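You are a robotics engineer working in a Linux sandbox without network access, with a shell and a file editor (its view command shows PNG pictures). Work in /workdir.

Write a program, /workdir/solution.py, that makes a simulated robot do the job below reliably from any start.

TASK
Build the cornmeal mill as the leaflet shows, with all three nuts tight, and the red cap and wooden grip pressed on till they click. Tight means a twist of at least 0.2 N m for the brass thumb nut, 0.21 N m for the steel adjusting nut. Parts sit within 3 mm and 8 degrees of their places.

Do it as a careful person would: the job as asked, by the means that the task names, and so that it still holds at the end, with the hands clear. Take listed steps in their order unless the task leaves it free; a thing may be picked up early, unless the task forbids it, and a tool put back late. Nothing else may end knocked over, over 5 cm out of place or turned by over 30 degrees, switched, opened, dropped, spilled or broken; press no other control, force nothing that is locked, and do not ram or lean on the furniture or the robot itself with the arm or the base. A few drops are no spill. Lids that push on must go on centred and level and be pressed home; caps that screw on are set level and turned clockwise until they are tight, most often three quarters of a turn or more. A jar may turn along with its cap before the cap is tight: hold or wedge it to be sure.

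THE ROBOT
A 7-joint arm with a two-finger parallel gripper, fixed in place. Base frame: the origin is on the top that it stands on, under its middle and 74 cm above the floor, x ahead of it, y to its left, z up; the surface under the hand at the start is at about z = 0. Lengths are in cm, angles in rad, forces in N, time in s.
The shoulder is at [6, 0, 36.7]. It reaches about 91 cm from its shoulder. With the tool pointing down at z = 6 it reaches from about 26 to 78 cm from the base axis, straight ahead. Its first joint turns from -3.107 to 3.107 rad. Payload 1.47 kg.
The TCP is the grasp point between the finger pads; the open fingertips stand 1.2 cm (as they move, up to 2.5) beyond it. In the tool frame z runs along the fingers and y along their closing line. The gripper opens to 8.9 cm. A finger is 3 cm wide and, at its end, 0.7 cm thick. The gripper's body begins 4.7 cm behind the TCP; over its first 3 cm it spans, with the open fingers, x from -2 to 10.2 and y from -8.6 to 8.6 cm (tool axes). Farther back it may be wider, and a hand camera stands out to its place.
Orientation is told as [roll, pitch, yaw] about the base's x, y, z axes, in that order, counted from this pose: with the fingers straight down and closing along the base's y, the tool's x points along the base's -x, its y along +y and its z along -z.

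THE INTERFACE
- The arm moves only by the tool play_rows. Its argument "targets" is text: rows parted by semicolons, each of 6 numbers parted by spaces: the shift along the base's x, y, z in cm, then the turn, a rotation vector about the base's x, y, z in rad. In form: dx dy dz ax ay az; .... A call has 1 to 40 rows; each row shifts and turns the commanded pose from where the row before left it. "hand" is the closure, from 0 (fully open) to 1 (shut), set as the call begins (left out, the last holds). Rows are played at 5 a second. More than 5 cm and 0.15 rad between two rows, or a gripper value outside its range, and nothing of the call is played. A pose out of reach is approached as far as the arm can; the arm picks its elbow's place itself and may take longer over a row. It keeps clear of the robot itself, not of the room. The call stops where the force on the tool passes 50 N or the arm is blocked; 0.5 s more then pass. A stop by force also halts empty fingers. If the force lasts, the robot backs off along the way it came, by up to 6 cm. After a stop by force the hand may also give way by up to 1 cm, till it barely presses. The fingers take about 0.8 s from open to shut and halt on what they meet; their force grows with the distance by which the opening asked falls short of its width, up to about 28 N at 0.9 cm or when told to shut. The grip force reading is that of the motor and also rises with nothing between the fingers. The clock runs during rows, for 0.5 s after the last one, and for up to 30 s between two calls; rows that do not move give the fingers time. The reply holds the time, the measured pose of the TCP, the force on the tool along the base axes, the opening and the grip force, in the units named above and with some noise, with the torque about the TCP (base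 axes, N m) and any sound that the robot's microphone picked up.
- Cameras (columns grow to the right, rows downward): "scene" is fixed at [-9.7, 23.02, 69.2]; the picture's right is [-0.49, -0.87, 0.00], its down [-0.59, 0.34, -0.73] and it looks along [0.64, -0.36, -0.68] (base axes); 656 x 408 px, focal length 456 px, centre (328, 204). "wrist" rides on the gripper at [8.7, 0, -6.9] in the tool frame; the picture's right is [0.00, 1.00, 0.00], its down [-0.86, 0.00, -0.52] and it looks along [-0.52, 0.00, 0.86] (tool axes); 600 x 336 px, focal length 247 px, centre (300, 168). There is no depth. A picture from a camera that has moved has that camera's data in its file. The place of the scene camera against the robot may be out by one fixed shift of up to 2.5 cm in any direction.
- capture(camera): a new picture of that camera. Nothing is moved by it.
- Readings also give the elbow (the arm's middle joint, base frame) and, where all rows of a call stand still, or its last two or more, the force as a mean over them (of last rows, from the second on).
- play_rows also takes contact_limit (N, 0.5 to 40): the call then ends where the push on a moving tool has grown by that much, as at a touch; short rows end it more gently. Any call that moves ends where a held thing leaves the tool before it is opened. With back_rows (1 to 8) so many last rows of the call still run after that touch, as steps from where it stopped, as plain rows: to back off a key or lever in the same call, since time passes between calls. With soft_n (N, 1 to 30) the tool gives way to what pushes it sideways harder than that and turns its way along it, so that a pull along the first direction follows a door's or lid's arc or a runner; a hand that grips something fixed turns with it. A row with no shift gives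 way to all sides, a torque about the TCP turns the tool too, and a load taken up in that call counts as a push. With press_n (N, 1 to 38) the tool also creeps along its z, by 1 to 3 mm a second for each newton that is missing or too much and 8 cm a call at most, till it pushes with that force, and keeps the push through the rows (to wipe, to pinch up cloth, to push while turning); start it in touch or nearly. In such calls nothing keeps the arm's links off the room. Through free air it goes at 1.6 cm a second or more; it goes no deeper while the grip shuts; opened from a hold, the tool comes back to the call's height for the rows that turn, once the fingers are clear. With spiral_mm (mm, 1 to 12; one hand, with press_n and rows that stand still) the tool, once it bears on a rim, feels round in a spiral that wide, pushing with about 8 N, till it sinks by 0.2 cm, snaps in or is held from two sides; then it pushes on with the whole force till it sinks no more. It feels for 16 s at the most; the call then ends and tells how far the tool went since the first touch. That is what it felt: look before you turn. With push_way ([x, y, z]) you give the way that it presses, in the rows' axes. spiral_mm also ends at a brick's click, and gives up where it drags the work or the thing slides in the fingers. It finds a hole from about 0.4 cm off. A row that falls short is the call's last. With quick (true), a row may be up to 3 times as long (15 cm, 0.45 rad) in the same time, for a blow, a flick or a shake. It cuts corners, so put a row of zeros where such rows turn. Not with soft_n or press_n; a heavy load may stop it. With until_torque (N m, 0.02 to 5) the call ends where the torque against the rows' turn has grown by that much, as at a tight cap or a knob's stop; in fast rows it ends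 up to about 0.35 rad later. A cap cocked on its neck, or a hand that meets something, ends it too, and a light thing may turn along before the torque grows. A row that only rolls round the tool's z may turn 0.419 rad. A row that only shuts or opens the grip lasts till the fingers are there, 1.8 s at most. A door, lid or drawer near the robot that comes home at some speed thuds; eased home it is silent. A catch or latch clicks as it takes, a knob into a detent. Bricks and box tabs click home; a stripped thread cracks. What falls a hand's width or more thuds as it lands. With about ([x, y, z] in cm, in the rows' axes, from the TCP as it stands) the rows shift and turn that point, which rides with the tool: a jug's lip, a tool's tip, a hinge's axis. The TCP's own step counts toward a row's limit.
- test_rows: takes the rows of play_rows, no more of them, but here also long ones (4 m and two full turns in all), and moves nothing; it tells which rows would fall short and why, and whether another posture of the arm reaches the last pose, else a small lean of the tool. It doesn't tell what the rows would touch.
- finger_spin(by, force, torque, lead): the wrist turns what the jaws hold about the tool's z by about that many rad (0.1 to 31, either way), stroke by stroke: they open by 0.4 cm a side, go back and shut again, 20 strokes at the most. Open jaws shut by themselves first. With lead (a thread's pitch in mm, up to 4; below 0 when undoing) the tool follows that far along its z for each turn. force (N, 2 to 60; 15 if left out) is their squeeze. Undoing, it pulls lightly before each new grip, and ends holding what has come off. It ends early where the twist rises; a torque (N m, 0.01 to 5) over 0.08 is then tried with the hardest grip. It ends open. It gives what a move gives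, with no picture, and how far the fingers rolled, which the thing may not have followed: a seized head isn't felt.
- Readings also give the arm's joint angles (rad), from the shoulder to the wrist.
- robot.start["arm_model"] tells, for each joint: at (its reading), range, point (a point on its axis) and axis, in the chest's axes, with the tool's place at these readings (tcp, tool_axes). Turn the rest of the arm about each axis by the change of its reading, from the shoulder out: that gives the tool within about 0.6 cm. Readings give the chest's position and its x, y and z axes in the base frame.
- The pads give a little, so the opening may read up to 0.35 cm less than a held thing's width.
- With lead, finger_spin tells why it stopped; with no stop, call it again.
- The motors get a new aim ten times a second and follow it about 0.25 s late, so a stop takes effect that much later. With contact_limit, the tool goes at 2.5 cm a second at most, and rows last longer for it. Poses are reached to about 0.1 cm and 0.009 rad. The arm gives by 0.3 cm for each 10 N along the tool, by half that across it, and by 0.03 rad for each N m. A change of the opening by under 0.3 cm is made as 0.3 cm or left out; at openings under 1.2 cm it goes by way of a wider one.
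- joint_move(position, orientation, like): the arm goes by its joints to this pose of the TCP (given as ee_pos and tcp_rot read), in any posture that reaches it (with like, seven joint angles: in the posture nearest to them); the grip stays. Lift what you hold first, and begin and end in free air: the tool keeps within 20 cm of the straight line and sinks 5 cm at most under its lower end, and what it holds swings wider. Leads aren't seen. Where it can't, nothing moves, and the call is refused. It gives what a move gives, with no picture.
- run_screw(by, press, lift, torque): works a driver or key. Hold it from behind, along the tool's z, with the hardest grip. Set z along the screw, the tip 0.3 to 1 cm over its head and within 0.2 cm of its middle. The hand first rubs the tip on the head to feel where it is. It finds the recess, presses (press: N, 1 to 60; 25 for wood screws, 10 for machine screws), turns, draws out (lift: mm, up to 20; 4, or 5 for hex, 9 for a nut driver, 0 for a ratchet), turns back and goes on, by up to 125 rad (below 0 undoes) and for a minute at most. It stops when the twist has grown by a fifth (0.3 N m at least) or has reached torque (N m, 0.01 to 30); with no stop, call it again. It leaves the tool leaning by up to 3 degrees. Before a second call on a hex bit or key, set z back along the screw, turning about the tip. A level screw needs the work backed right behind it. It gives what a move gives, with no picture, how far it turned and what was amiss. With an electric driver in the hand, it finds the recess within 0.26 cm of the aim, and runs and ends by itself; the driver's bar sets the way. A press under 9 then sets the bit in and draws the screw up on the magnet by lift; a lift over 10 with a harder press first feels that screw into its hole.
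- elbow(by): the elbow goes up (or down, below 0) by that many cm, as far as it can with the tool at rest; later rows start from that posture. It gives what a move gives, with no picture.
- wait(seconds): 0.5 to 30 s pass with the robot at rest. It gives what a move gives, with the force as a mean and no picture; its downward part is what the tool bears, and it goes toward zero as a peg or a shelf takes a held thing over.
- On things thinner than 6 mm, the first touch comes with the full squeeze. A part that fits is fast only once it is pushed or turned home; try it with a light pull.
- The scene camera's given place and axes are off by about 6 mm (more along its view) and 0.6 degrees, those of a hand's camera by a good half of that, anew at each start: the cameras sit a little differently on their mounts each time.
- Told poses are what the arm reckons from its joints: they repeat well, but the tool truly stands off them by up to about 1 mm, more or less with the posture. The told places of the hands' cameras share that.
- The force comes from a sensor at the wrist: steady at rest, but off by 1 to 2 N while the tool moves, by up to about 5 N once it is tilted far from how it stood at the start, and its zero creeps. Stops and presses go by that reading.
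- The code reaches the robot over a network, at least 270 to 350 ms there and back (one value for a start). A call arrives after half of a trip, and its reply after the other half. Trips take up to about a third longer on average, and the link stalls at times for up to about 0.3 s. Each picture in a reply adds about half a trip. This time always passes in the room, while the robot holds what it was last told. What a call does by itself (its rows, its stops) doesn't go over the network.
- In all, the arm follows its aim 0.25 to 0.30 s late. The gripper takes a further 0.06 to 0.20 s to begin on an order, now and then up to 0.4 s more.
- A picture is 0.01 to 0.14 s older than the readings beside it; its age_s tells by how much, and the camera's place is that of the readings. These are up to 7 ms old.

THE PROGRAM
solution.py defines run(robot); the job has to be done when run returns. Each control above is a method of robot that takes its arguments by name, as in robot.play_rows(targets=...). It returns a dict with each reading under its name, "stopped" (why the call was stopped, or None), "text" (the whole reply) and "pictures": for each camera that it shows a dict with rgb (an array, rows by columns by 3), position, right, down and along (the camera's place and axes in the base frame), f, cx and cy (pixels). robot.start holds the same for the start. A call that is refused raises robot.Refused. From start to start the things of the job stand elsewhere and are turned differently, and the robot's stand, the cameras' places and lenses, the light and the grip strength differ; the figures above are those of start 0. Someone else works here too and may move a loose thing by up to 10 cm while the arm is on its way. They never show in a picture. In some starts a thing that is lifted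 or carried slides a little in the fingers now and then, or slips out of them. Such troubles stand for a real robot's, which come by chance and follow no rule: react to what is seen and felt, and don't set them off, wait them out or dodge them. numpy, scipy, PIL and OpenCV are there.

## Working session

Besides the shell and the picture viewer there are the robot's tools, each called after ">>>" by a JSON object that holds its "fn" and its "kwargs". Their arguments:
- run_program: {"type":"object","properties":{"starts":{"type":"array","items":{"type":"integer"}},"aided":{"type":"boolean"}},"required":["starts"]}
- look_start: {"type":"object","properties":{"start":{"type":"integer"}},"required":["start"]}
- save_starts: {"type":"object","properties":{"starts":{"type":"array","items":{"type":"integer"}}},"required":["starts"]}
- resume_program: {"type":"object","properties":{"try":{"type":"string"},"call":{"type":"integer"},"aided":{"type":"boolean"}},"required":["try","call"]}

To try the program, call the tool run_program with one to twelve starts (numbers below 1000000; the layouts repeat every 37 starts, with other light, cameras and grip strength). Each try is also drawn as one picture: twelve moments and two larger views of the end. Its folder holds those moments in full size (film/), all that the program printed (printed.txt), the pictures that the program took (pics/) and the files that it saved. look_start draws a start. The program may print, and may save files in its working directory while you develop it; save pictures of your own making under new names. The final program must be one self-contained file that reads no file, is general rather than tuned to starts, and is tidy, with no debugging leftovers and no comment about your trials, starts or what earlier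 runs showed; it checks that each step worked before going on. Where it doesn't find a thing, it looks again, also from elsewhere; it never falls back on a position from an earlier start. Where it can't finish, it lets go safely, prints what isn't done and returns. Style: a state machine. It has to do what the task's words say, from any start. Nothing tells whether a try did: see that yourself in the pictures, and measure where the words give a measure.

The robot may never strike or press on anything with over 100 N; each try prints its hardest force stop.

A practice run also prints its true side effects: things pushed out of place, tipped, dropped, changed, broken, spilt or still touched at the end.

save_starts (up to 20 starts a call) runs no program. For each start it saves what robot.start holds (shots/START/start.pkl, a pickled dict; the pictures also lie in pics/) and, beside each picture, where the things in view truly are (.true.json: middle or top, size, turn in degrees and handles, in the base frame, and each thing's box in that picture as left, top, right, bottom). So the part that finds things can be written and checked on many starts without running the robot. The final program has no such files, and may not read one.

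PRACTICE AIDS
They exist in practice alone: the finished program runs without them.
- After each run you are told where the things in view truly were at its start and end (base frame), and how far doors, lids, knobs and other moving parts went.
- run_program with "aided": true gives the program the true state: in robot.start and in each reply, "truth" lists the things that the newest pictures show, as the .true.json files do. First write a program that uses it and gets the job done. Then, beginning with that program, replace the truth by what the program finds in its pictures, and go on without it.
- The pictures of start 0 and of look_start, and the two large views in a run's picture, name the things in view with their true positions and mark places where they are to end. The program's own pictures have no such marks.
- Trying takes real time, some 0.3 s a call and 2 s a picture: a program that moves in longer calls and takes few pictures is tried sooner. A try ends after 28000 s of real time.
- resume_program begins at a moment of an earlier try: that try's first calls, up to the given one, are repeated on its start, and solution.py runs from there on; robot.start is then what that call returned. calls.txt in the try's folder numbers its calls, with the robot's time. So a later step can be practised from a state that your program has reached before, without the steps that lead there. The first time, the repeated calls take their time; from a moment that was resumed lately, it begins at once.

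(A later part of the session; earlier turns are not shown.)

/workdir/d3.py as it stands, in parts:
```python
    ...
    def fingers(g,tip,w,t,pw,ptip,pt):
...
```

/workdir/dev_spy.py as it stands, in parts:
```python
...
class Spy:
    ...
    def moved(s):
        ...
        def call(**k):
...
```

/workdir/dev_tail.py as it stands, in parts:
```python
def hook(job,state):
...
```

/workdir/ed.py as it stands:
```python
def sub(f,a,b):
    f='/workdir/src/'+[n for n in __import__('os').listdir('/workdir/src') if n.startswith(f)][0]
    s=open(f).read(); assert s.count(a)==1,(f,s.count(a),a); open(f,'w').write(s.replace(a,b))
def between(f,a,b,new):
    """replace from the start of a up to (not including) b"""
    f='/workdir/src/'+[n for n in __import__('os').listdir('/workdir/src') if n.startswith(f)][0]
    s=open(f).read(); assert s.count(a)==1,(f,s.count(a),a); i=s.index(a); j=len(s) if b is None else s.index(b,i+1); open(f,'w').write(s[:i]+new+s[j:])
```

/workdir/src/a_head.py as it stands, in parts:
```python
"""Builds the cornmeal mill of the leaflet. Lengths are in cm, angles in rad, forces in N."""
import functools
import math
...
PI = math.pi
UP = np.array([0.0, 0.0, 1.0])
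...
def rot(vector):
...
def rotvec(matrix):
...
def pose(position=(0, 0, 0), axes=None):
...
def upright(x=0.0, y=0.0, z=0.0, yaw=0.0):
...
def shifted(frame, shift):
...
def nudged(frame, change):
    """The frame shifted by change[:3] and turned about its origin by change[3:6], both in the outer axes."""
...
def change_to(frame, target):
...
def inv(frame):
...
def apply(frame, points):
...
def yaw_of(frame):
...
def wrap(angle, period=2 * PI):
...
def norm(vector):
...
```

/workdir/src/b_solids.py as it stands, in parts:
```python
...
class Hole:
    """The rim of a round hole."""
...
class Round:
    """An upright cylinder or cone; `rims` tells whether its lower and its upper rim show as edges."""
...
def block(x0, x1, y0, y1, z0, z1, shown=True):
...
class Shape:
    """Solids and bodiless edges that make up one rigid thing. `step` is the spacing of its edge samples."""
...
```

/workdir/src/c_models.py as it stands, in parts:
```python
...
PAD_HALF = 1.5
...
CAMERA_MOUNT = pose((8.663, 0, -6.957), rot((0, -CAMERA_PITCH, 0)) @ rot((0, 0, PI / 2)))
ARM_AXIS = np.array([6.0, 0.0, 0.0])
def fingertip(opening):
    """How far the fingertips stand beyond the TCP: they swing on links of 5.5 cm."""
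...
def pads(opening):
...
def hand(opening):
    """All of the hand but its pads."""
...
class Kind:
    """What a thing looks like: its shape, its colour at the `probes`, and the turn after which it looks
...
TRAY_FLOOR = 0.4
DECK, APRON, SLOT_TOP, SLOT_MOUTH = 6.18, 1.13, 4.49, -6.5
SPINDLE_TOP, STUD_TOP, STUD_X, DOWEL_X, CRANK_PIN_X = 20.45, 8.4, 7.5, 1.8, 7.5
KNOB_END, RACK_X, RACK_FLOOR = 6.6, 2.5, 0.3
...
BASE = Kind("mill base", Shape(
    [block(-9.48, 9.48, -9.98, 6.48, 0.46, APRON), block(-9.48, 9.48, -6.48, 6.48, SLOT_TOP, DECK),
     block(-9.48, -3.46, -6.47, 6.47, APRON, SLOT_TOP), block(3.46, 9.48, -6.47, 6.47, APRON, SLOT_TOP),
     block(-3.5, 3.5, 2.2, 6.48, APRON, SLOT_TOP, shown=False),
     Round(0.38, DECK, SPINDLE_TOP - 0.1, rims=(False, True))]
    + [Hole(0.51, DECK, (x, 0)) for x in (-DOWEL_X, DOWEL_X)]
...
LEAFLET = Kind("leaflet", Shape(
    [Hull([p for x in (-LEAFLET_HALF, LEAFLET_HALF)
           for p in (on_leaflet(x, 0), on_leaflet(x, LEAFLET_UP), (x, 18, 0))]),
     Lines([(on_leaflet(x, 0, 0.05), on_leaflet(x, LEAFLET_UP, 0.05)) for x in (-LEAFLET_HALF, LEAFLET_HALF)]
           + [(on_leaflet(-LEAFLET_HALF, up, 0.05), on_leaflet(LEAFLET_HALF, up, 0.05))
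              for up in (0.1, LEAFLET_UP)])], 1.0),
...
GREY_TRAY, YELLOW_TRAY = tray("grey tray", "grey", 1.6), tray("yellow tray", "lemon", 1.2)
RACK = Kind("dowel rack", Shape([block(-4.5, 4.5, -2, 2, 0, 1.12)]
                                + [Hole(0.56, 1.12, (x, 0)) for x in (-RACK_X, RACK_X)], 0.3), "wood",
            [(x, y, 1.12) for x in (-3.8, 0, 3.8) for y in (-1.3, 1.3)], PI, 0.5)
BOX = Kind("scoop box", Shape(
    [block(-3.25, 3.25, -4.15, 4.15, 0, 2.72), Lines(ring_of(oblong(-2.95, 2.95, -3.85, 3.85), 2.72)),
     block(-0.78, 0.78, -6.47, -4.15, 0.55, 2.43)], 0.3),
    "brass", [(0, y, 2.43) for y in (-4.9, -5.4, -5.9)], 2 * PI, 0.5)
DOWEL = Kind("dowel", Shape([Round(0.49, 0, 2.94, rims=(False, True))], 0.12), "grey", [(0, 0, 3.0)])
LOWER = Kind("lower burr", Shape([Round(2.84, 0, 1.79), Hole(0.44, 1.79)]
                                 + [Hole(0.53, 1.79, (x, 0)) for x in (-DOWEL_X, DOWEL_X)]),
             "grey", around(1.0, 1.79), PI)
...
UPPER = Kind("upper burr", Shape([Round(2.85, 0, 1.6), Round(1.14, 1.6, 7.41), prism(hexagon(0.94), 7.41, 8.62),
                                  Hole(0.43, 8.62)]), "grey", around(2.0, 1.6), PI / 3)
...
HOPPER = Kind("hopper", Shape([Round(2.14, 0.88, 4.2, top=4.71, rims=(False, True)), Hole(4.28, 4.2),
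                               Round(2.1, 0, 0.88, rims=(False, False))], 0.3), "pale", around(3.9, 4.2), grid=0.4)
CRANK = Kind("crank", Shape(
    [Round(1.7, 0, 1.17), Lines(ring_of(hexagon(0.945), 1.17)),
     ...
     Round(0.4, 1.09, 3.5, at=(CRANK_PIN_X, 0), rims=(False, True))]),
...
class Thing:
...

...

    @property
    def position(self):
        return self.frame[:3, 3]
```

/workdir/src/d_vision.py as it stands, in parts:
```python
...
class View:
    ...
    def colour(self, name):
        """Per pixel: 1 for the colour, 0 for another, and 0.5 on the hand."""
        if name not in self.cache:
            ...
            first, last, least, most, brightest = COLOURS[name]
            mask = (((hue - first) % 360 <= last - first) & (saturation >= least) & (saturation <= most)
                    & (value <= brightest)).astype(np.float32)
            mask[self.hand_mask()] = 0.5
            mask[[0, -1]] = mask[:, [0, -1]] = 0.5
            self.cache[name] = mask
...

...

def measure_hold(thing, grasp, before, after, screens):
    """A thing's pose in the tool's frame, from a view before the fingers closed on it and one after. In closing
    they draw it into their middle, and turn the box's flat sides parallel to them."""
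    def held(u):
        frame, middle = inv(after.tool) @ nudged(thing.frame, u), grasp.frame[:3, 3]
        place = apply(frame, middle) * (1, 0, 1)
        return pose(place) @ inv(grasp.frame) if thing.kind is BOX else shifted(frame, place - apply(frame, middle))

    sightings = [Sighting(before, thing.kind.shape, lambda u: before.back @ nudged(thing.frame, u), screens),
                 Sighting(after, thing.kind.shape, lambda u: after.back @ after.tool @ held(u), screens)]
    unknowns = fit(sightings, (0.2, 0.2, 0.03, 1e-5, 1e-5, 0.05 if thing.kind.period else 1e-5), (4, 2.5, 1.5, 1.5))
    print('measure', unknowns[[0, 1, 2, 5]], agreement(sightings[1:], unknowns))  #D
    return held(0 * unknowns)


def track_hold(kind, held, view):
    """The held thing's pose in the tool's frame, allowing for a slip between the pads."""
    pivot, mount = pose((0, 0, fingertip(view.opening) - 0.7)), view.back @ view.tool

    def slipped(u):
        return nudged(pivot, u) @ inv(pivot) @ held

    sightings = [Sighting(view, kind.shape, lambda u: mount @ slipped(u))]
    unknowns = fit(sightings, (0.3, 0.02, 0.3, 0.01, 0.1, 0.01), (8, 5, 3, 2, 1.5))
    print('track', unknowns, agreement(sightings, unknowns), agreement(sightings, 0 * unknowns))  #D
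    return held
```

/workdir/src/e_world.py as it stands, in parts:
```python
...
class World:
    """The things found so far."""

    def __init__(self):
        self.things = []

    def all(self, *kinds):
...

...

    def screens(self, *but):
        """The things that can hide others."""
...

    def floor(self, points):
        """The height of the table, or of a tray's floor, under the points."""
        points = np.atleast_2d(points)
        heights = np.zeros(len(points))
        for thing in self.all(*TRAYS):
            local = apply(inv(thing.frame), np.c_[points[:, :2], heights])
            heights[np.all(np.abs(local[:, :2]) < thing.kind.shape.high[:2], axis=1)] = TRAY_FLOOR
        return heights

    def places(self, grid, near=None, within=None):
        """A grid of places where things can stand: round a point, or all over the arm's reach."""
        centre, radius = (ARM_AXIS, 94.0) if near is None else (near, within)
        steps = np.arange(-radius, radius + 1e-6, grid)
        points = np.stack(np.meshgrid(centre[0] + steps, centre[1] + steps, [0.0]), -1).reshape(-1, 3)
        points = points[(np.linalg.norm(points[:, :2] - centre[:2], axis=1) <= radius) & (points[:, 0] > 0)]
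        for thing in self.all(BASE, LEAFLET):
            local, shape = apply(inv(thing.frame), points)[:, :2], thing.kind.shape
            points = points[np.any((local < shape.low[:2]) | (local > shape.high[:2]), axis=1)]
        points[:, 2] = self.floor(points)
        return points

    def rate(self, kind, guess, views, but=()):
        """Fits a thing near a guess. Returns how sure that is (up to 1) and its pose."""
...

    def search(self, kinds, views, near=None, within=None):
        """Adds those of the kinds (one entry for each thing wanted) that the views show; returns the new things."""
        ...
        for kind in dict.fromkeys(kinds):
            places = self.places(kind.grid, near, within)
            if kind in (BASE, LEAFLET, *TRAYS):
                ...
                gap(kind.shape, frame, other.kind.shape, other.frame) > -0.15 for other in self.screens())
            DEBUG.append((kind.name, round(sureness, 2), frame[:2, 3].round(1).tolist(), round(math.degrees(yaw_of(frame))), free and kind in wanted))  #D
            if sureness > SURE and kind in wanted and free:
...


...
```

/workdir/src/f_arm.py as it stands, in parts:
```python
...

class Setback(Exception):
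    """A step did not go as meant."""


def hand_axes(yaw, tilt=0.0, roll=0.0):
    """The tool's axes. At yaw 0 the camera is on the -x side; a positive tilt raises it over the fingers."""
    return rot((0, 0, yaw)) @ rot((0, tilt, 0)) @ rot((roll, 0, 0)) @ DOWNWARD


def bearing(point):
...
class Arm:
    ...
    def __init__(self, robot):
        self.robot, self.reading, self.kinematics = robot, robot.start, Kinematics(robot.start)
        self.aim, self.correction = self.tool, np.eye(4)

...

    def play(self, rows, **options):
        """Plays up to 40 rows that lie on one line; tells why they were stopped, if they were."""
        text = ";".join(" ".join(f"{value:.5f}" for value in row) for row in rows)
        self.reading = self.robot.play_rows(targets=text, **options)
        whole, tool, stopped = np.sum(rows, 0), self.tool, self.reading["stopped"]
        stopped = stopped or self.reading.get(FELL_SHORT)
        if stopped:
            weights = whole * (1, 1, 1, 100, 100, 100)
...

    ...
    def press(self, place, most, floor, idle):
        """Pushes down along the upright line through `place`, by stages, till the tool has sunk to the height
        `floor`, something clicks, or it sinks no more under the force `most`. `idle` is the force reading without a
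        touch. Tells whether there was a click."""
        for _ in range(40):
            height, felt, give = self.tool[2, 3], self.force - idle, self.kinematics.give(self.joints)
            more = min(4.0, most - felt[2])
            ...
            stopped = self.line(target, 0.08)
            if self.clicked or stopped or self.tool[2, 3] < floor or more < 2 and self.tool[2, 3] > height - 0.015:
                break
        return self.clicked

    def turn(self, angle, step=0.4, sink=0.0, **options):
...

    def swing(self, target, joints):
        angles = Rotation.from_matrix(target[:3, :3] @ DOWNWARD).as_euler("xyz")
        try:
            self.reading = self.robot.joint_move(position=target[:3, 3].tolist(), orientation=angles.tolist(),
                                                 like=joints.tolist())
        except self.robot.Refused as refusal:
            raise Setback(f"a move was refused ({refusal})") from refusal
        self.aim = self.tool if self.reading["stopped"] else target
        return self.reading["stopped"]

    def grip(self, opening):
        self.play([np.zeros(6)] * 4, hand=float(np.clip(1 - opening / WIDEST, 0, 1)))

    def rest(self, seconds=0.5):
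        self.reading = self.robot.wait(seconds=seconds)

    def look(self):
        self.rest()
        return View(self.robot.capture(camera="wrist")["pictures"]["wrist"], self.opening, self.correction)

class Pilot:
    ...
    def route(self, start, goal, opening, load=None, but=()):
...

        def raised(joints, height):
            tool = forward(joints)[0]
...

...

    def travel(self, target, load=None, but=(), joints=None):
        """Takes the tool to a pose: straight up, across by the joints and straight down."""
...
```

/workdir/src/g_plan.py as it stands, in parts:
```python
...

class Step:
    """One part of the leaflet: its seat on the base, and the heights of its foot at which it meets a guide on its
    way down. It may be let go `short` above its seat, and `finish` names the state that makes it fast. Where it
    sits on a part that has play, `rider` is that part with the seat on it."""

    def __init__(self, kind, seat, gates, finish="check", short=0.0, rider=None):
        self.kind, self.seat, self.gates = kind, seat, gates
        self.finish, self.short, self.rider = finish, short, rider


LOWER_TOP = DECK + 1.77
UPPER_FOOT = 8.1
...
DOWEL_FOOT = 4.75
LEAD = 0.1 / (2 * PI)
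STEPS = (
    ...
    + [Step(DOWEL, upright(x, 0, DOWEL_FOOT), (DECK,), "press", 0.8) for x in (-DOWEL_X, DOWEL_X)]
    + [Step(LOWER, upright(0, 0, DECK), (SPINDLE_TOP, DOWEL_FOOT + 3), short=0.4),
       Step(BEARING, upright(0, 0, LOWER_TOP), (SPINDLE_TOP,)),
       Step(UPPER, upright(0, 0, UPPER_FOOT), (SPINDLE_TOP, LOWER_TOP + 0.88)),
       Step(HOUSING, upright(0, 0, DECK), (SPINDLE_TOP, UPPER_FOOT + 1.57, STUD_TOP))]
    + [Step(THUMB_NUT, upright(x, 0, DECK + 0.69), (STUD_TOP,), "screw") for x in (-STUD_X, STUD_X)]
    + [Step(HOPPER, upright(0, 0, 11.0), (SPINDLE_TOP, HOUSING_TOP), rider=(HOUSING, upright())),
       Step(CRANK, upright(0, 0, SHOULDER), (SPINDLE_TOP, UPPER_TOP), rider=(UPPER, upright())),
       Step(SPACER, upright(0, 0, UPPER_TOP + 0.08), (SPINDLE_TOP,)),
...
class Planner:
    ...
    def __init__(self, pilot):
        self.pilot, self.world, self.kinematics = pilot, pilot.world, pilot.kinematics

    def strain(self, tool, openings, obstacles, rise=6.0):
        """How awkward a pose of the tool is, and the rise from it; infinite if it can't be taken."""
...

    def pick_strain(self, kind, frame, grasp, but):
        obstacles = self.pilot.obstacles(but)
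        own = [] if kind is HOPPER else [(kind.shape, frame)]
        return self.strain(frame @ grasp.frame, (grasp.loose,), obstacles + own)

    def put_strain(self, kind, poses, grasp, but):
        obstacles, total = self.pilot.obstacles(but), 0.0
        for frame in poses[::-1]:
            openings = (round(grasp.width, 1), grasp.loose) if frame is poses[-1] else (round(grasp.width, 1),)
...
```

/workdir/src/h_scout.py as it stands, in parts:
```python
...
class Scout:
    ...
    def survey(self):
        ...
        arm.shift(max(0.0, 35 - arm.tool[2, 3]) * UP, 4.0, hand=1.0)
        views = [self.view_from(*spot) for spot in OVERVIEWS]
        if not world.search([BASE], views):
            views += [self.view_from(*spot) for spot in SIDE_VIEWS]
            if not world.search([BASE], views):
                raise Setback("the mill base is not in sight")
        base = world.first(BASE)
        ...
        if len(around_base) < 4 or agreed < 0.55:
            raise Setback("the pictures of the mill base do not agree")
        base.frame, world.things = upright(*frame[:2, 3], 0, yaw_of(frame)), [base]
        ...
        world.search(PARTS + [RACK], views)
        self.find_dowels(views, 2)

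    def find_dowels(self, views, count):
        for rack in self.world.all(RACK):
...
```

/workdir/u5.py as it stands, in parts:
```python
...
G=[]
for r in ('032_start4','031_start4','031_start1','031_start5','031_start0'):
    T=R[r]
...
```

View /workdir/v/a.png

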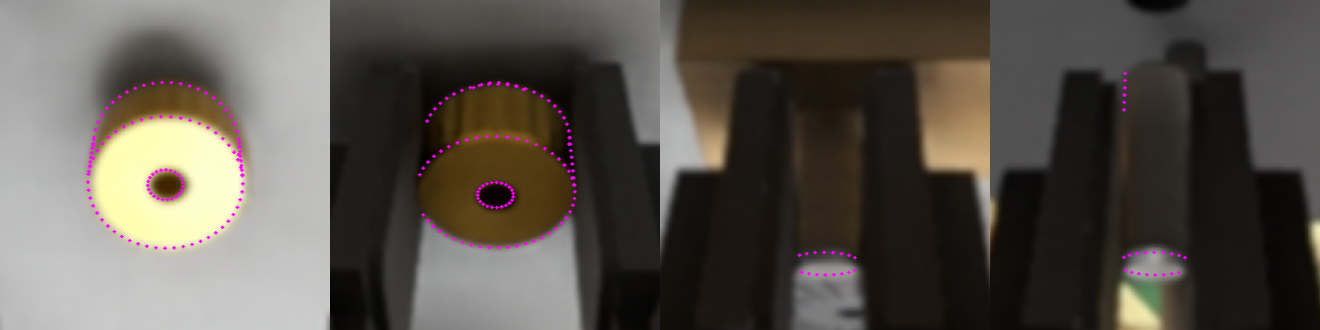

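```bash
cd /workdir && export OMP_NUM_THREADS=1 OPENBLAS_NUM_THREADS=1; cat > e1.py <<'EOF'
exec(open('ed.py').read())
between('c','RACK = Kind','BOX = Kind','''RACK = Kind("dowel rack", Shape([block(-4.48, 4.48, -1.98, 1.98, 0, 1.2)]
                                + [Hole(0.57, 1.2, (x, 0)) for x in (-RACK_X, RACK_X)], 0.3), "wood",
            [(x, y, 1.2) for x in (-3.8, 0, 3.8) for y in (-1.3, 1.3)], PI, 0.5)
''')
sub('c','Round(0.49, 0, 2.94, rims=(False, True))','Round(0.49, 0.05, 2.94)')
sub('d','''            mask = (((hue - first) % 360''','''            least = np.where(value > 0.97, 0.3 * least, least)
            mask = (((hue - first) % 360''')
sub('d','''            mask[self.hand_mask()] = 0.5
''','''            mask[self.hand_mask() | (value > 0.97) & (saturation < least)] = 0.5
''')
sub('d','and 0.5 on the hand.','and 0.5 on the hand or in a glare.')
between('d','def measure_hold',None,'''def measure_hold(thing, grasp, before, after, screens):
    """A thing's pose in the tool's frame, from a view before the fingers closed on it and one after, with the
    agreement of the latter. In closing they draw it into their middle, and turn the box parallel to them."""
    def held(u):
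        frame, middle = inv(after.tool) @ nudged(thing.frame, u), grasp.frame[:3, 3]
        place = apply(frame, middle) * (1, 0, 1)
        return pose(place) @ inv(grasp.frame) if thing.kind is BOX else shifted(frame, place - apply(frame, middle))

    sightings = [Sighting(before, thing.kind.shape, lambda u: before.back @ nudged(thing.frame, u), screens),
                 Sighting(after, thing.kind.shape, lambda u: after.back @ after.tool @ held(u), screens)]
    shift = 0.03 if thing.kind is DOWEL else 0.15
    unknowns = fit(sightings, (shift, shift, 0.01, 1e-5, 1e-5, 0.05 if thing.kind.period else 1e-5), (3, 2, 1.5))
    return held(unknowns), agreement(sightings[1:], unknowns)[0]


def track_hold(kind, held, view):
    """The held thing's pose in the tool's frame. It is changed where the view clearly shows that the thing has
    slid or turned between the pads."""
    pivot, mount = pose((0, 0, fingertip(view.opening) - 0.7)), view.back @ view.tool
    down = -view.tool[2, :3] * (1, 0, 1)

    def slipped(u, start):
        return nudged(pivot, start + np.r_[u[0] * down + u[1] * np.cross(down, (0, 1, 0)), 0, u[2], 0]) @ inv(pivot) @ held

    def tried(start, spread, radii):
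        sightings = [Sighting(view, kind.shape, lambda u: mount @ slipped(u, start))]
        unknowns = fit(sightings, spread, radii)
        return agreement(sightings, unknowns)[0], slipped(unknowns, start)

    steady = tried(np.zeros(6), (0.03, 0.03, 0.003), (1.5, 1.5))[0]
    starts = [np.r_[slide * down, 0, 0, 0] for slide in (0, 0.3, 0.6, 0.9, 1.2)]
    starts += [np.r_[0, 0, 0, 0, turn, 0] for turn in (-0.3, -0.15, 0.15, 0.3)]
    agreed, best = max((tried(start, (0.2, 0.05, 0.02), (4, 3, 2, 1.5)) for start in starts), key=lambda r: r[0])
    print('track', round(steady, 2), round(agreed, 2), change_to(held, best)[[0, 2, 4]])  #D
    return best if agreed > steady + 0.12 else held


''')
EOF
python3 e1.py; cat > u6.py <<'EOF'
exec(open('w1.py').read())
import builtins
buf=[]
def print(*a): buf.append(a)
out={}
for r in ('031_start4','031_start1','031_start5','031_start0'):
    T=tagged(r)
    for i,(v,t) in enumerate(T[:-1]):
        if t['state']!='grasp' or T[i+1][1]['state'] not in('aim','slide'): continue
        k=STEPS[t['done']].kind; W=World(); W.things=[Thing(KINDS[n],f) for n,f,_ in t['things']]
        th=min(W.all(k),key=lambda x:norm(x.position-t['frame'][:3,3])); b=T[i-1][0]; s=T[i+1][0]
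        G=min([tframe(x) for x in t['truth'] if NAMES.get(x['name']) is k],key=lambda G:norm(G[:2,3]-th.frame[:2,3]))
        if k is DOWEL:
            rk=W.first(RACK); R=W.rate(RACK,rk.frame,[b],(rk,))[1]; th.frame=pose(min([apply(R,(x,0,.3)) for x in(-2.5,2.5)],key=lambda p:norm(p-th.position)),th.frame[:3,:3])
        else: th.frame=W.rate(k,pose((*G[:2,3],th.position[2]),th.frame[:3,:3]),[b],(th,))[1]
        g=Grasp.__new__(Grasp); g.__dict__=t['grasp']
        held,ag=measure_hold(th,g,b,v,W.screens(th)); e=((v.tool@held)-G)[:3,3]; ax=np.cross(v.tool[:3,1],UP); ax/=norm(ax)
        buf.clear(); track_hold(k,held,s); a=buf[0]
        down=-s.tool[2,:3]; res=[]
        for sl in (.25,.7):
            h2=track_hold(k,shifted(held,-sl*down),s); d=s.tool[:3,:3]@(h2-held)[:3,3]; res.append(f'{norm(d[:2]):.2f},{d[2]:.2f}')
        out.setdefault(k.name,[]).append(f"m{ag:.2f} e{e@ax:.2f} t{a[1]}>{a[2]} [{' '.join(res)}] |".replace('0.','.'))
for k,l in out.items(): builtins.print(k,' '.join(l))
EOF
time python3 u6.py
```

```text
scoop box m.62 e-.03 t.66>.65 [.03,.03 .02,.02] | m.63 e.06 t.61>.61 [.00,.25 .00,.07] | m.65 e.06 t.65>.65 [.00,.08 .01,.10] | m.62 e-.05 t.59>.64 [.01,-.15 .00,-.12] |
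dowel m.37 e.05 t.2>.26 [.00,.10 .01,.11] | m.45 e.07 t.28>.36 [.63,-.03 .01,.06] | m.38 e.02 t.28>.34 [.29,.12 .51,.23] | m.39 e.02 t.18>.36 [.02,.12 .01,.11] | m.33 e.06 t.26>.29 [.29,.11 .01,.11] | m.36 e.01 t.15>.33 [.01,.11 .01,.12] | m.38 e.08 t.29>.33 [.02,.10 .02,.03] | m.26 e.06 t.18>.3 [.29,.10 .01,.09] |
lower burr m.78 e.00 t.84>.85 [.00,.25 .03,.05] | m.84 e.06 t.79>.79 [.00,.25 .02,-.01] | m.80 e-.03 t.8>.81 [.00,.25 .05,-.02] | m.81 e-.10 t.85>.85 [.00,.25 .00,.10] |
bearing m.75 e.01 t.71>.76 [.00,.25 .03,.11] | m.77 e-.00 t.73>.76 [.00,.25 .00,-.01] | m.75 e-.04 t.76>.78 [.00,.25 .03,.23] |
upper burr m.49 e.01 t.54>.54 [.00,.25 .01,.06] | m.47 e.02 t.6>.6 [.00,.25 .05,.02] | m.64 e.04 t.59>.59 [.00,.25 .03,.22] |
housing m.73 e.09 t.72>.73 [.00,.25 .02,-.02] | m.73 e-.04 t.75>.75 [.00,.25 .01,.05] |
thumb nut m.52 e-.02 t.65>.65 [.04,-.04 .03,-.04] | m.66 e.03 t.5>.51 [.02,-.05 .01,-.04] | m.71 e.01 t.52>.53 [.02,.02 .01,.02] | m.63 e-.02 t.68>.67 [.03,.02 .03,.02] |
hopper m.60 e-.01 t.62>.62 [.33,-.13 .60,-.08] | m.72 e-.06 t.74>.73 [.37,-.19 .62,-.10] |
crank m.67 e-.04 t.67>.68 [.00,.25 .02,-.10] | m.68 e.11 t.66>.66 [.01,.03 .01,.03] |
spacer m.68 e.07 t.69>.71 [.00,.00 .01,.00] | m.71 e.07 t.76>.75 [.00,.03 .00,.03] |
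adjusting nut m.68 e.07 t.71>.71 [.00,.01 .00,.02] | m.56 e.06 t.55>.55 [.01,.00 .00,.01] |
wooden grip m.57 e-.01 t.48>.5 [.03,-.01 .03,.01] |
red cap m.40 e.01 t.38>.51 [.14,.12 .02,-.00] |
real	0m19.192s
user	0m18.536s
sys	0m0.405s
```

```bash
cd /workdir && export OMP_NUM_THREADS=1 OPENBLAS_NUM_THREADS=1; cp -r src src_v1; cat > e1.py <<'EOF'
exec(open('ed.py').read())
# ---- vision
between('d','def track_hold',None,'''def track_hold(kind, held, view):
    """The held thing's pose in the tool's frame. It is changed where the view clearly shows that the thing has
    slid or turned between the pads."""
    pivot, mount = pose((0, 0, fingertip(view.opening) - 0.7)), view.back @ view.tool
    down = -view.tool[2, :3] * (1, 0, 1)

    def slipped(slide, aside, turn):
        return nudged(pivot, np.r_[slide * down + aside * np.cross(down, (0, 1, 0)), 0, turn, 0]) @ inv(pivot) @ held

    def tried(start, spread, radii):
        sightings = [Sighting(view, kind.shape, lambda u: mount @ slipped(*(u + start)))]
        unknowns = fit(sightings, spread, radii)
        return agreement(sightings, unknowns)[0] - 0.06 * bool(start[2]), slipped(*(unknowns + start))

    steady = tried((0, 0, 0), (0.03, 0.03, 0.003), (1.5, 1.5))[0]
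    starts = [(slide, 0, 0) for slide in (0, 0.3, 0.6, 0.9, 1.2)]
    starts += [(0, 0, turn) for turn in (-0.3, -0.15, 0.15, 0.3) if kind is not DOWEL]
    agreed, best = max((tried(start, (0.2, 0.05, 0.02), (4, 3, 2, 1.5)) for start in starts), key=lambda r: r[0])
    print('track', round(steady, 2), round(agreed, 2), change_to(held, best)[[0, 2, 4]])  #D
    return best if agreed > steady + 0.12 else held


''')
# ---- world
between('e','    def floor(','    def rate(','''    def floor(self, points):
        """The height of the table, of a tray's floor or of the base's deck under the points."""
        heights = np.zeros(len(points))
        for thing in self.all(*TRAYS) + self.all(BASE):
            local = apply(inv(thing.frame), points)[:, :2]
            heights[np.all(np.abs(local) < thing.kind.shape.high[:2], axis=1)] = (
                DECK if thing.kind is BASE else TRAY_FLOOR)
        return heights

    def places(self, grid, near=None, within=None, deck=False):
        """A grid of places where things can stand: round a point, or all over the arm's reach."""
        centre, radius = (ARM_AXIS, 94.0) if near is None else (near, within)
        steps = np.arange(-radius, radius + 1e-6, grid)
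        points = np.stack(np.meshgrid(centre[0] + steps, centre[1] + steps, [0.0]), -1).reshape(-1, 3)
        points = points[(np.linalg.norm(points[:, :2] - centre[:2], axis=1) <= radius) & (points[:, 0] > 0)]
        for thing in self.all(LEAFLET) if deck else self.all(BASE, LEAFLET):
            local, shape = apply(inv(thing.frame), points)[:, :2], thing.kind.shape
            points = points[np.any((local < shape.low[:2]) | (local > shape.high[:2]), axis=1)]
        points[:, 2] = self.floor(points)
        return points

''')
sub('e','def search(self, kinds, views, near=None, within=None):','def search(self, kinds, views, near=None, within=None, deck=False):')
sub('e','self.places(kind.grid, near, within)','self.places(kind.grid, near, within, deck)')
sub('e','''            DEBUG.append''','''            free = free and all(kind is not other or norm(frame[:3, 3] - place) > 1 for other, place in self.mirages)
            DEBUG.append''')
sub('e','''    """The things found so far."""

    def __init__(self):
        self.things = []
''','''    """The things found so far, and the `mirages`: kinds and places that were seen, but where nothing was felt."""

    def __init__(self):
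        self.things, self.mirages = [], []
''')
# ---- arm
between('f','class Setback','def hand_axes','''class Setback(Exception):
    """A step did not go as meant. `retry` names the state that takes it up."""

    def __init__(self, reason, retry="recover"):
        super().__init__(reason)
        self.retry = retry


''')
sub('f','self.aim, self.correction = self.tool, np.eye(4)','self.aim, self.correction, self.clicks = self.tool, np.eye(4), 0')
between('f','''    @property
    def clicked''','    def play(','''    def call(self, control, **arguments):
        """Works one of the robot's controls; tells why it was stopped, if it was."""
        self.reading = getattr(self.robot, control)(**arguments)
        self.clicks += "snap" in str(self.reading.get("heard"))
        return self.reading["stopped"] or self.reading.get(FELL_SHORT)

''')
sub('f','''        self.reading = self.robot.play_rows(targets=text, **options)
        whole, tool, stopped = np.sum(rows, 0), self.tool, self.reading["stopped"]
        stopped = stopped or self.reading.get(FELL_SHORT)
''','''        stopped = self.call("play_rows", targets=text, **options)
        whole, tool = np.sum(rows, 0), self.tool
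''')
sub('f',''' `idle` is the force reading without a
        touch. Tells whether there was a click."""
''',''' `idle` is the force reading without a
        touch."""
        clicks = self.clicks
''')
sub('f','''            if self.clicked or stopped or self.tool[2, 3] < floor or more < 2 and self.tool[2, 3] > height - 0.015:
                break
        return self.clicked
''','''            rests = more < 2 and self.tool[2, 3] > height - 0.015
            if stopped or rests or self.clicks > clicks or self.tool[2, 3] < floor:
                break
''')
between('f','    def swing(','    def grip(','''    def swing(self, target, joints):
        """Moves to a pose by the joints or, where the robot finds no such way, warily along the straight line."""
        angles = Rotation.from_matrix(target[:3, :3] @ DOWNWARD).as_euler("xyz")
        try:
            stopped = self.call("joint_move", position=target[:3, 3].tolist(), orientation=angles.tolist(),
                                like=joints.tolist())
        except self.robot.Refused:
            return self.line(target, 3.0, contact_limit=10)
        self.aim = self.tool if stopped else target
        return stopped

    def unwind(self):
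        """Turns the wrist away from its limit, and sets the elbow upright."""
        if abs(self.joints[2]) > 0.5:
            self.turn(math.copysign(1.8, self.joints[6]))
            with contextlib.suppress(self.robot.Refused):
                self.call("elbow", by=25)

''')
sub('a','import functools','import contextlib\nimport functools')
sub('f','self.reading = self.robot.wait(seconds=seconds)','self.call("wait", seconds=seconds)')
between('f','        def raised(','    def travel(','''        def climb(joints, height):
            """Postures that lead up to a height: straight up, and then inward where the arm's reach ends."""
            tool = forward(joints)[0]
            rise, inward = height - tool[2, 3], -rot((0, 0, bearing(tool[:3, 3])))[:, 0]
            if rise < 1:
                return [joints]
            for way in (0, 4, 8, 12, -4, -8):
                for seed in (joints, None):
                    top = self.kinematics.solve(shifted(tool, rise * UP + way * inward), seed)
                    if top is not None:
                        below = (self.kinematics.solve(shifted(tool, up * UP), joints) for up in np.arange(rise, 0, -3))
                        return [next((each for each in below if each is not None), joints), top] if way else [top]
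            return None

        lowest = min(forward(joints)[0][2, 3] for joints in (start, goal))
        for height in lowest + np.arange(0, 40, 3.0):
            up, down = climb(start, height), climb(goal, height)
            if up is None or down is None:
                continue
            postures = up + self.waypoints(up[-1], down[-1], load is not None)[1:-1] + down[::-1]
            if (all(clear(*leg, 2.0) for leg in zip(postures, postures[1:]))
                    and (up[0] is start or clear(start, up[0], min(0.6, ends[0] - 0.2), True))
                    and (down[0] is goal or clear(down[0], goal, min(0.6, ends[1] - 0.2), True))):
                return postures
        return None

''')
# ---- plan
between('g','class Step:','LOWER_TOP =','''class Step:
    """One part of the leaflet: its seat on the base, and the heights of its foot at which it meets a guide on its
    way down. It may be let go `short` above its seat, and `finish` names the state that makes it fast. Where it
    sits on a part that has play, `rider` is that part with the seat on it. What keys its turn is `key` off its axis."""

    def __init__(self, kind, seat, gates, finish="check", short=0.0, rider=None, key=None):
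        self.kind, self.seat, self.gates = kind, seat, gates
        self.finish, self.short, self.rider, self.key = finish, short, rider, key


''')
sub('g','LEAD = 0.1 / (2 * PI)','LEAD, THREAD_RUN, HEX_PLAY = 0.1 / (2 * PI), 0.7, 0.06')
sub('g','short=0.4)','short=0.4, key=DOWEL_X)')
sub('g','upright(0, 0, UPPER_FOOT)','upright(0, 0, UPPER_FOOT, HEX_PLAY)')
sub('g','UPPER_FOOT + 1.57, STUD_TOP))','UPPER_FOOT + 1.6, STUD_TOP), key=STUD_X)')
sub('g','rider=(UPPER, upright()))','rider=(UPPER, upright()), key=0.9)')
sub('g','''self.pilot, self.world, self.kinematics = pilot, pilot.world, pilot.kinematics
''','''self.pilot, self.world, self.kinematics = pilot, pilot.world, pilot.kinematics
        self.shunned = []
''')
between('g','    def pick_strain','    def put_strain','''    def pick_strain(self, kind, frame, grasp, but):
        """As `strain`, and more for a pose of the tool that is much like one that has failed."""
        obstacles, tool = self.pilot.obstacles(but), frame @ grasp.frame
        own = [] if kind is HOPPER else [(kind.shape, frame)]
        failures = sum(norm(change_to(tool, other) * (0.1, 0.1, 0.1, 1, 1, 1)) < 0.45 for other in self.shunned)
        return failures + self.strain(tool, (grasp.loose,), obstacles + own)

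''')
# ---- scout
sub('h','''        views = [self.view_from(*spot) for spot in OVERVIEWS]
        if not''','''        arm.unwind()
        views = [self.view_from(*spot) for spot in OVERVIEWS]
        if not''')
sub('h','"the mill base is not in sight")','"the mill base is not in sight", "survey")')
sub('h','do not agree")','do not agree", "survey")')
sub('h','self.find_dowels(views, 2)','self.find_dowels(views)')
between('h','    def find_dowels',None,'''    def find_dowels(self, views):
        """Adds the dowels that the views show in the rack's holes."""
        world = self.world
        for rack in world.all(RACK):
            for hole in (rack.frame @ upright(x, 0, RACK_FLOOR) for x in (-RACK_X, RACK_X)):
                known = [thing.position for thing in world.all(DOWEL)] + [place for _, place in world.mirages]
                if all(norm(hole[:3, 3] - place) > 1 for place in known) and world.rate(DOWEL, hole, views)[0] > SURE:
                    world.things.append(Thing(DOWEL, hole))

    def seek(self, kind, near=None):
        """Looks for a thing that is missing: first round the place where it was, then everywhere."""
        world, views = self.world, []
        spots = [(near, distance, twist) for distance, twist in ((24, 0.0), (27, 1.2), (30, -1.2)) if near is not None]
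        spots += [(thing.position, 34, twist) for twist in (-0.7, 1.3) for thing in world.all(*TRAYS, BASE)]
        self.arm.grip(0)
        for spot in spots + list(OVERVIEWS + SIDE_VIEWS):
            views += self.view_of(*spot, above=5) if spot not in OVERVIEWS + SIDE_VIEWS else [self.view_from(*spot)]
            if len(views) > 1:
                if kind is DOWEL:
                    world.search([] if world.all(RACK) else [RACK], views[-3:])
                    self.find_dowels(views[-3:])
                if world.loose(kind) or world.search([kind], views[-3:], deck=True):
                    return True
        return False

    def confirm(self, thing, views):
        """Brings a thing's pose up to date from the views. A thing that has gone is looked for round about in the
        last of them, and forgotten if it is not found. Tells whether it was where it was thought to be."""
        world, kind = self.world, thing.kind
        for rack in world.all(RACK) if kind is DOWEL else []:
            place = inv(rack.frame) @ thing.frame
            if abs(place[0, 3]) < 3 and abs(place[1, 3]) < 0.5 and place[2, 3] < 0.6:
                there = self.confirm(rack, views)
                thing.frame = rack.frame @ place
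                if there and world.rate(kind, thing.frame, views[-1:], (thing,))[0] > 0.15:
                    return True
                world.things.remove(thing)
                return False
        sureness, frame = world.rate(kind, thing.frame, views[-1:], (thing,))
        print('confirm', kind.name, round(sureness, 2), frame[:3, 3] - thing.position, round(wrap(yaw_of(frame) - yaw_of(thing.frame)), 3))  #D
        if sureness < 0.45:
            world.things.remove(thing)
            found = world.search([kind], views[-1:], thing.position, 14)
            if found and norm(found[0].position - frame[:3, 3]) > 0.5 or not found and sureness < SURE:
                return False
            world.things = [other for other in world.things if other not in found] + [thing]
        change = change_to(thing.frame, frame)
        thing.frame = frame
        if norm(change[:3]) < 0.15 and len(views) > 1:
            thing.frame = locate(kind, frame, views, world.screens(thing), 0.1, 0.05, radii=(2, 1.5))[0]
        return norm(change[:3]) < 0.6 and norm(change[3:]) < 0.15

    def refresh(self, view, near):
        """Follows up the loose things round a place that have been moved."""
        world = self.world
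        for thing in world.loose(*PARTS):
            shown = view.shows(apply(thing.frame, thing.kind.outline[0]), world.screens(thing)).mean()
            if 1 < norm(thing.position - near) < 16 and shown > 0.8 and view.scale(thing.position) > 9:
                if world.rate(thing.kind, thing.frame, [view], (thing,))[0] < 0.15:
                    print('refresh', thing.kind.name)  #D
                    world.things.remove(thing)
                    if not world.search([thing.kind], [view], thing.position, 12):
                        world.things.append(thing)

    def relocate(self):
        """Finds the base anew, and takes along what is fitted to it."""
        world, base = self.world, self.world.first(BASE)
        views = [view for twist in (0.0, 1.3, -1.3) for view in self.view_of(base.position + 6 * UP, 33, twist)]
        guesses = [base.frame] + proposals(BASE, views, World().places(BASE.grid, base.position, 14), 3)
        sureness, frame = max((world.rate(BASE, guess, views, (base,)) for guess in guesses), key=lambda r: r[0])
        print('relocate', round(sureness, 2), change_to(base.frame, frame))  #D
        if sureness < SURE:
            raise Setback("the mill base is not in sight", "relocate")
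        move = upright(*frame[:2, 3], 0, yaw_of(frame)) @ inv(base.frame)
        for thing in world.things:
            if thing is base or thing.fitted:
                thing.frame = move @ thing.frame


''')
sub('e','    def screens(','''    def loose(self, *kinds):
        return [thing for thing in self.all(*kinds) if not thing.fitted]

    def screens(''')
EOF
python3 e1.py
cat > src/i_job.py <<'EOF'
# ---------------------------------------------------------------- the job

PATIENCE = 8
TIGHT, WELL_TIGHT = 0.23, 0.29


class Job:
    """A state machine: each state is a method that does its part and names the next state."""

    def __init__(self, robot):
        self.arm, self.world = Arm(robot), World()
        self.pilot = Pilot(self.arm, self.arm.kinematics, self.world)
        self.planner, self.scout = Planner(self.pilot), Scout(self.pilot)
        self.done, self.setbacks, self.misses, self.clicks = 0, 0, [], 0
        self.thing = self.plan = self.views = self.origin = self.held = self.seat = self.proud = None

    def run(self, state="survey"):
        while state != "stop":
            try:
                print('==', state, self.step.kind.name if self.done < len(STEPS) else '')  #D
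                hook(self, state)  #D
                state = getattr(self, state)()
            except Setback as setback:
                print(f"{state}: {setback}")
                self.setbacks += 1
                state = "finish" if self.setbacks > PATIENCE else setback.retry if self.base else "survey"

    # what the states share

    @property
    def step(self):
        return STEPS[self.done]

    @property
    def name(self):
        return self.step.kind.name

    @property
    def base(self):
        return self.world.first(BASE)

    @property
    def load(self):
        return self.thing.kind.shape, self.held

    def carried(self):
        """The held thing's pose."""
        return self.arm.tool @ self.held

    def holding(self):
        width = self.plan.grasp.width
        return abs(self.arm.opening - width + 0.1) < min(0.45, 0.3 + width / 10)

    def expect_held(self):
        if not self.holding():
            raise Setback(f"the {self.name} has left the fingers")

    def carry(self, frame):
        """Carries the held part to a pose, and sees there how it sits in the fingers."""
        self.pilot.travel(frame @ inv(self.held), self.load, (self.thing,))
        self.expect_held()
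        return self.watch()

    def watch(self):
        view = self.arm.look()
        self.held = track_hold(self.thing.kind, self.held, view)
        self.thing.frame = view.tool @ self.held
        return view

    def lower(self, seat, bottom, gates):
        """Lowers the held part along the upright line through `seat`, to the height `bottom` or to a touch. It goes
        slowly through each gate. Tells whether it touched."""
        arm = self.arm

        def tool_at(height):
            return shifted(seat, (height - seat[2, 3]) * UP) @ inv(self.held)

        for gate in [gate for gate in gates if bottom < gate < self.carried()[2, 3] + 0.05] + [bottom + 0.3]:
            if self.carried()[2, 3] > gate + 0.45 and arm.line(tool_at(gate + 0.3), 0.45, contact_limit=5):
                return True
            if arm.line(tool_at(max(bottom, gate - 0.5)), 0.08, contact_limit=3.5):
                return True
        return False

    def let_go(self):
        """Opens the fingers without first easing the push, and draws them off the part."""
        arm, thing, grasp = self.arm, self.thing, self.plan.grasp
        frame, tool = self.carried(), arm.tool
        thing.frame = upright(*frame[:3, 3], yaw_of(frame))
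        arm.grip(grasp.loose)
        self.held = None
        arm.line(shifted(tool, frame[:3, :3] @ grasp.way * 2.5), 0.7)

    def sight(self, frame, aside):
        """Carries the part to over `frame`, or up to `aside` beside it so as to leave the seat in view. Returns the
        view from there and the base's pose as it appears in it."""
        tool = frame @ inv(self.held)
        back = np.cross(tool[:3, 1], UP)
        back *= np.sign(back @ (tool[:3, 3] - apply(tool, CAMERA_MOUNT[:3, 3]))) / norm(back)
        obstacles, spot = self.pilot.obstacles((self.thing,)), frame
        for distance in np.arange(aside, 0, -1.0)[::-1]:
            joints = self.pilot.kinematics.solve(shifted(tool, distance * back))
            if joints is None or self.pilot.room_at(joints, round(self.arm.opening, 1), self.load, obstacles) < 0.8:
                break
            spot = shifted(frame, distance * back)
        view = self.carry(spot)
        seen, agreed, _ = locate(BASE, self.base.frame, [view], self.world.screens(self.base), 0.1, 0.005, 0.05, 0.002)
        print('base', round(agreed, 2), seen[:3, 3] - self.base.position, rotvec(seen[:3, :3] @ self.base.frame[:3, :3].T))  #D
        if agreed < 0.35:
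            raise Setback("the mill base is not where it was")
        return view, seen

    # finding and taking a part

    def survey(self):
        self.scout.survey()
        self.setbacks = 0
        return "choose"

    def choose(self):
        """Plans how to take the next part to its seat, or else to a handier place."""
        loose = self.world.loose(self.step.kind)
        if not loose:
            return "seek"
        for planning in (lambda thing: self.planner.to_seat(thing, thing.frame, self.step),
                         lambda thing: self.planner.parking(thing, self.step)):
            for thing in loose:
                plan = planning(thing)
                if plan:
                    self.thing, self.plan, self.origin = thing, plan, thing.frame
                    return "approach"
        self.world.things.remove(loose[0])
        self.origin = loose[0].frame
        raise Setback(f"the {self.name} can't be reached", "seek")

    def seek(self):
        if not self.scout.seek(self.step.kind, None if self.origin is None else self.origin[:3, 3]):
            self.setbacks += 2
            raise Setback(f"the {self.name} is not in sight", "seek")
        return "choose"

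    def approach(self):
        """Comes down over the part in two stages, and sees at each that it is still there."""
        arm, thing, grasp = self.arm, self.thing, self.plan.grasp
        arm.grip(grasp.loose)
        self.pilot.travel(thing.frame @ shifted(grasp.frame, 6 * grasp.way))
        self.views = [arm.look()]
        if not self.scout.confirm(thing, self.views):
            raise Setback(f"the {self.name} is not where it was", "choose")
        self.scout.refresh(self.views[0], thing.position)
        if arm.line(thing.frame @ shifted(grasp.frame, grasp.clear * grasp.way), 1.0, contact_limit=5):
            raise Setback(f"the fingers met something over the {self.name}")
        self.views.append(arm.look())
        if not self.scout.confirm(thing, self.views):
            arm.shift(5 * UP)
            raise Setback(f"the {self.name} is not where it was", "choose")
        return "grasp"

    def grasp(self):
        """Takes the part, sees how it sits in the fingers, and lifts it."""
        arm, thing, grasp = self.arm, self.thing, self.plan.grasp
        tool = thing.frame @ grasp.frame
        arm.line(thing.frame @ shifted(grasp.frame, grasp.clear * grasp.way))
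        if arm.line(tool, 0.3, contact_limit=5):
            raise Setback(f"the fingers met something on their way to the {self.name}")
        arm.grip(0)
        held, agreed = measure_hold(thing, grasp, self.views[-1], arm.look(), self.world.screens(thing))
        print('held', round(agreed, 2), (inv(grasp.frame) - held)[:3, 3], rotvec(held[:3, :3] @ grasp.frame[:3, :3]))  #D
        if not self.holding() or agreed < (0.05 if thing.kind is DOWEL else 0.2):
            if arm.opening < 0.1 and any(norm(thing.position - place) < 0.5 for place in self.misses):
                self.world.mirages.append((thing.kind, thing.position))
                self.world.things.remove(thing)
            self.misses.append(thing.position)
            arm.grip(grasp.loose)
            raise Setback(f"the fingers have missed the {self.name}")
        self.held, self.origin, self.seat = held, arm.tool @ held, None
        arm.shift(3 * UP, 0.5)
        self.expect_held()
        return "park" if self.plan.parking else "slide" if thing.kind is BOX else "aim"

    def park(self):
        """Sets the part down at a handier place."""
        spot = self.plan.poses[-1]
        self.carry(shifted(spot, 3 * UP))
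        self.lower(spot, spot[2, 3] - 0.3, ())
        self.expect_held()
        self.let_go()
        self.thing.frame[2, 3] = spot[2, 3]
        return "relocate" if self.plan.parking == "back" else "choose"

    # putting it in its place

    def aim(self):
        """Finds the seat exactly, and brings the part over it."""
        step, (over, last) = self.step, self.plan.poses
        view, seen = self.sight(shifted(over, UP), min(step.kind.shape.high[1], 3.5) + 1.5)
        gate = step.gates[0] if step.kind is LOWER else step.gates[-1]
        point, yaw = apply(seen, (*step.seat[:2, 3], gate)), yaw_of(last) + yaw_of(seen) - yaw_of(self.base.frame)
        if step.rider:
            rider = self.world.first(step.rider[0])
            guess = seen @ inv(self.base.frame) @ rider.frame
            frame, agreed, _ = locate(rider.kind, guess, [view], self.world.screens(rider), 0.1, 0.1)
            print('rider', round(agreed, 2), frame[:3, 3] - guess[:3, 3], round(wrap(yaw_of(frame) - yaw_of(guess)), 3))  #D
            frame = frame if agreed > 0.25 else guess
            point = apply(frame @ step.rider[1], (0, 0, gate - rider.position[2]))
            if step.kind is CRANK:
                yaw += wrap(yaw_of(frame) - yaw, UPPER.period)
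        self.seat = upright(*point[:2], point[2] - gate + step.seat[2, 3], yaw)
        if self.arm.line(shifted(self.seat, (over[2, 3] - step.seat[2, 3] + 1.0) * UP) @ inv(self.held), 1.0):
            raise Setback(f"the {self.name} does not get over its seat")
        return "insert"

    def is_on(self):
        """Whether the held part is through its last gate, and far enough down to be let go."""
        step = self.step
        depth = step.gates[-1] - step.seat[2, 3]
        allowed = depth - 0.25 if step.finish != "check" else step.short + np.clip(depth - step.short - 0.35, 0.3, 0.7)
        print('lowered', self.carried()[:3, 3] - self.seat[:3, 3], self.arm.force)  #D
        return self.carried()[2, 3] < self.seat[2, 3] + allowed

    def insert(self):
        """Lowers the part on to its seat. Where it lands on a rim, it feels round for the way in."""
        step, seat, arm = self.step, self.seat, self.arm
        gates = [gate + seat[2, 3] - step.seat[2, 3] for gate in step.gates]
        goal, idle, self.clicks = shifted(seat, step.short * UP), arm.force, arm.clicks
        turns = [turn / step.key for turn in (0.1, -0.2, 0.3, -0.4)] if step.key else []
        for attempt in range(7):
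            touched = self.lower(seat, goal[2, 3] - (0.0 if step.short else 0.3), gates)
            self.expect_held()
            if touched and step.kind is DOWEL:
                arm.press(arm.aim, 14, (goal @ inv(self.held))[2, 3] + 0.2, idle)
            if not self.is_on():
                self.watch()
            height = self.carried()[2, 3]
            if not self.is_on():
                arm.play([np.zeros(6)] * 2, press_n=6, spiral_mm=5 if attempt else 3, push_way=[0, 0, -1])
                self.expect_held()
            now = self.carried()
            if self.is_on():
                self.seat, self.proud = upright(*now[:2, 3], seat[2, 3], yaw_of(now)), THREAD_RUN
                return "screw" if step.finish == "screw" else "align" if step.kind is CRANK else "release"
            arm.shift(0.5 * UP, 0.2)
            if now[2, 3] < height - 0.15:
                seat = upright(*now[:2, 3], seat[2, 3], yaw_of(now))
            elif turns and height < gates[-1] + 0.4:
                seat = seat @ upright(yaw=turns.pop(0))
            elif attempt:
                break
            arm.line(shifted(seat, (self.carried()[2, 3] - seat[2, 3]) * UP) @ inv(self.held), 0.3)
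        raise Setback(f"the {self.name} does not go on")

    def align(self):
        """Turns the crank to its place clockwise. That takes up its play, in which the nut would drag it along."""
        arm, place = self.arm, self.carried()[:3, 3] + 0.05 * UP
        for turn in (HEX_PLAY + 0.02, 0.012):
            arm.line(upright(*place, yaw_of(self.base.frame) + turn) @ inv(self.held), turn=0.02)
        self.seat = upright(*self.seat[:3, 3], yaw_of(self.carried()))
        return "release"

    def release(self):
        self.let_go()
        return self.step.finish

    def slide(self):
        """Puts the scoop box into the slot as far as the hand can take it."""
        arm = self.arm
        self.sight(shifted(self.plan.poses[0], 9.0 * UP), 0.0)
        first, *others = [frame @ inv(self.held) for frame in self.plan.poses]
        stopped = arm.line(shifted(first, 2 * UP), 1.0, contact_limit=5) or arm.line(first, 0.4, contact_limit=5)
        inside = not stopped
        for tool in others:
            stopped = stopped or arm.line(tool, 0.3, contact_limit=5)
        self.expect_held()
        if stopped and norm(arm.tool[:3, 3] - others[-1][:3, 3]) > 0.5:
            if inside:
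                arm.line(first, 0.5, contact_limit=10)
            raise Setback("the scoop box does not go into the slot")
        self.seat = self.base.frame @ self.step.seat
        return "release"

    def push(self):
        """Pushes the scoop box home with shut fingers."""
        arm, base = self.arm, self.base.frame
        start, end = (inv(base) @ self.thing.frame)[1, 3] - KNOB_END - 0.7, self.step.seat[1, 3] - KNOB_END
        others, options = self.pilot.obstacles((self.thing,)), []
        for turn in range(4):
            axes = hand_axes(turn * PI / 2)
            half = PAD_HALF if turn % 2 else 0.7
            tools = [base @ pose((0, y - half, 2.0 + fingertip(0)), axes) for y in (start, end + 0.03)]
            options.append((sum(self.planner.strain(tool, (0.0,), others, 3.0) for tool in tools), turn, tools))
        cost, _, (first, last) = min(options)
        if cost == math.inf:
            raise Setback("there is no room to push the scoop box", "finish")
        arm.grip(0)
        self.pilot.travel(shifted(first, 2.5 * UP))
        stopped = arm.line(first, 0.5, contact_limit=5)
        way = base[:3, 1]
        if not stopped and not arm.line(shifted(last, -0.5 * way), 0.3, contact_limit=8 + 3 * self.setbacks):
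            arm.line(last, 0.06, contact_limit=8 + 3 * self.setbacks)
        short = (last - arm.tool)[:3, 3] @ way
        print('pushed', short)  #D
        arm.shift(-0.8 * way, 0.4)
        arm.shift(3 * UP)
        self.thing.frame = shifted(self.seat, -(short + stopped_on_top(stopped)) * way)
        if stopped or short > 0.2:
            raise Setback("the scoop box is not home", "push")
        return "check"
EOF
echo
```

```text
(no output)
```

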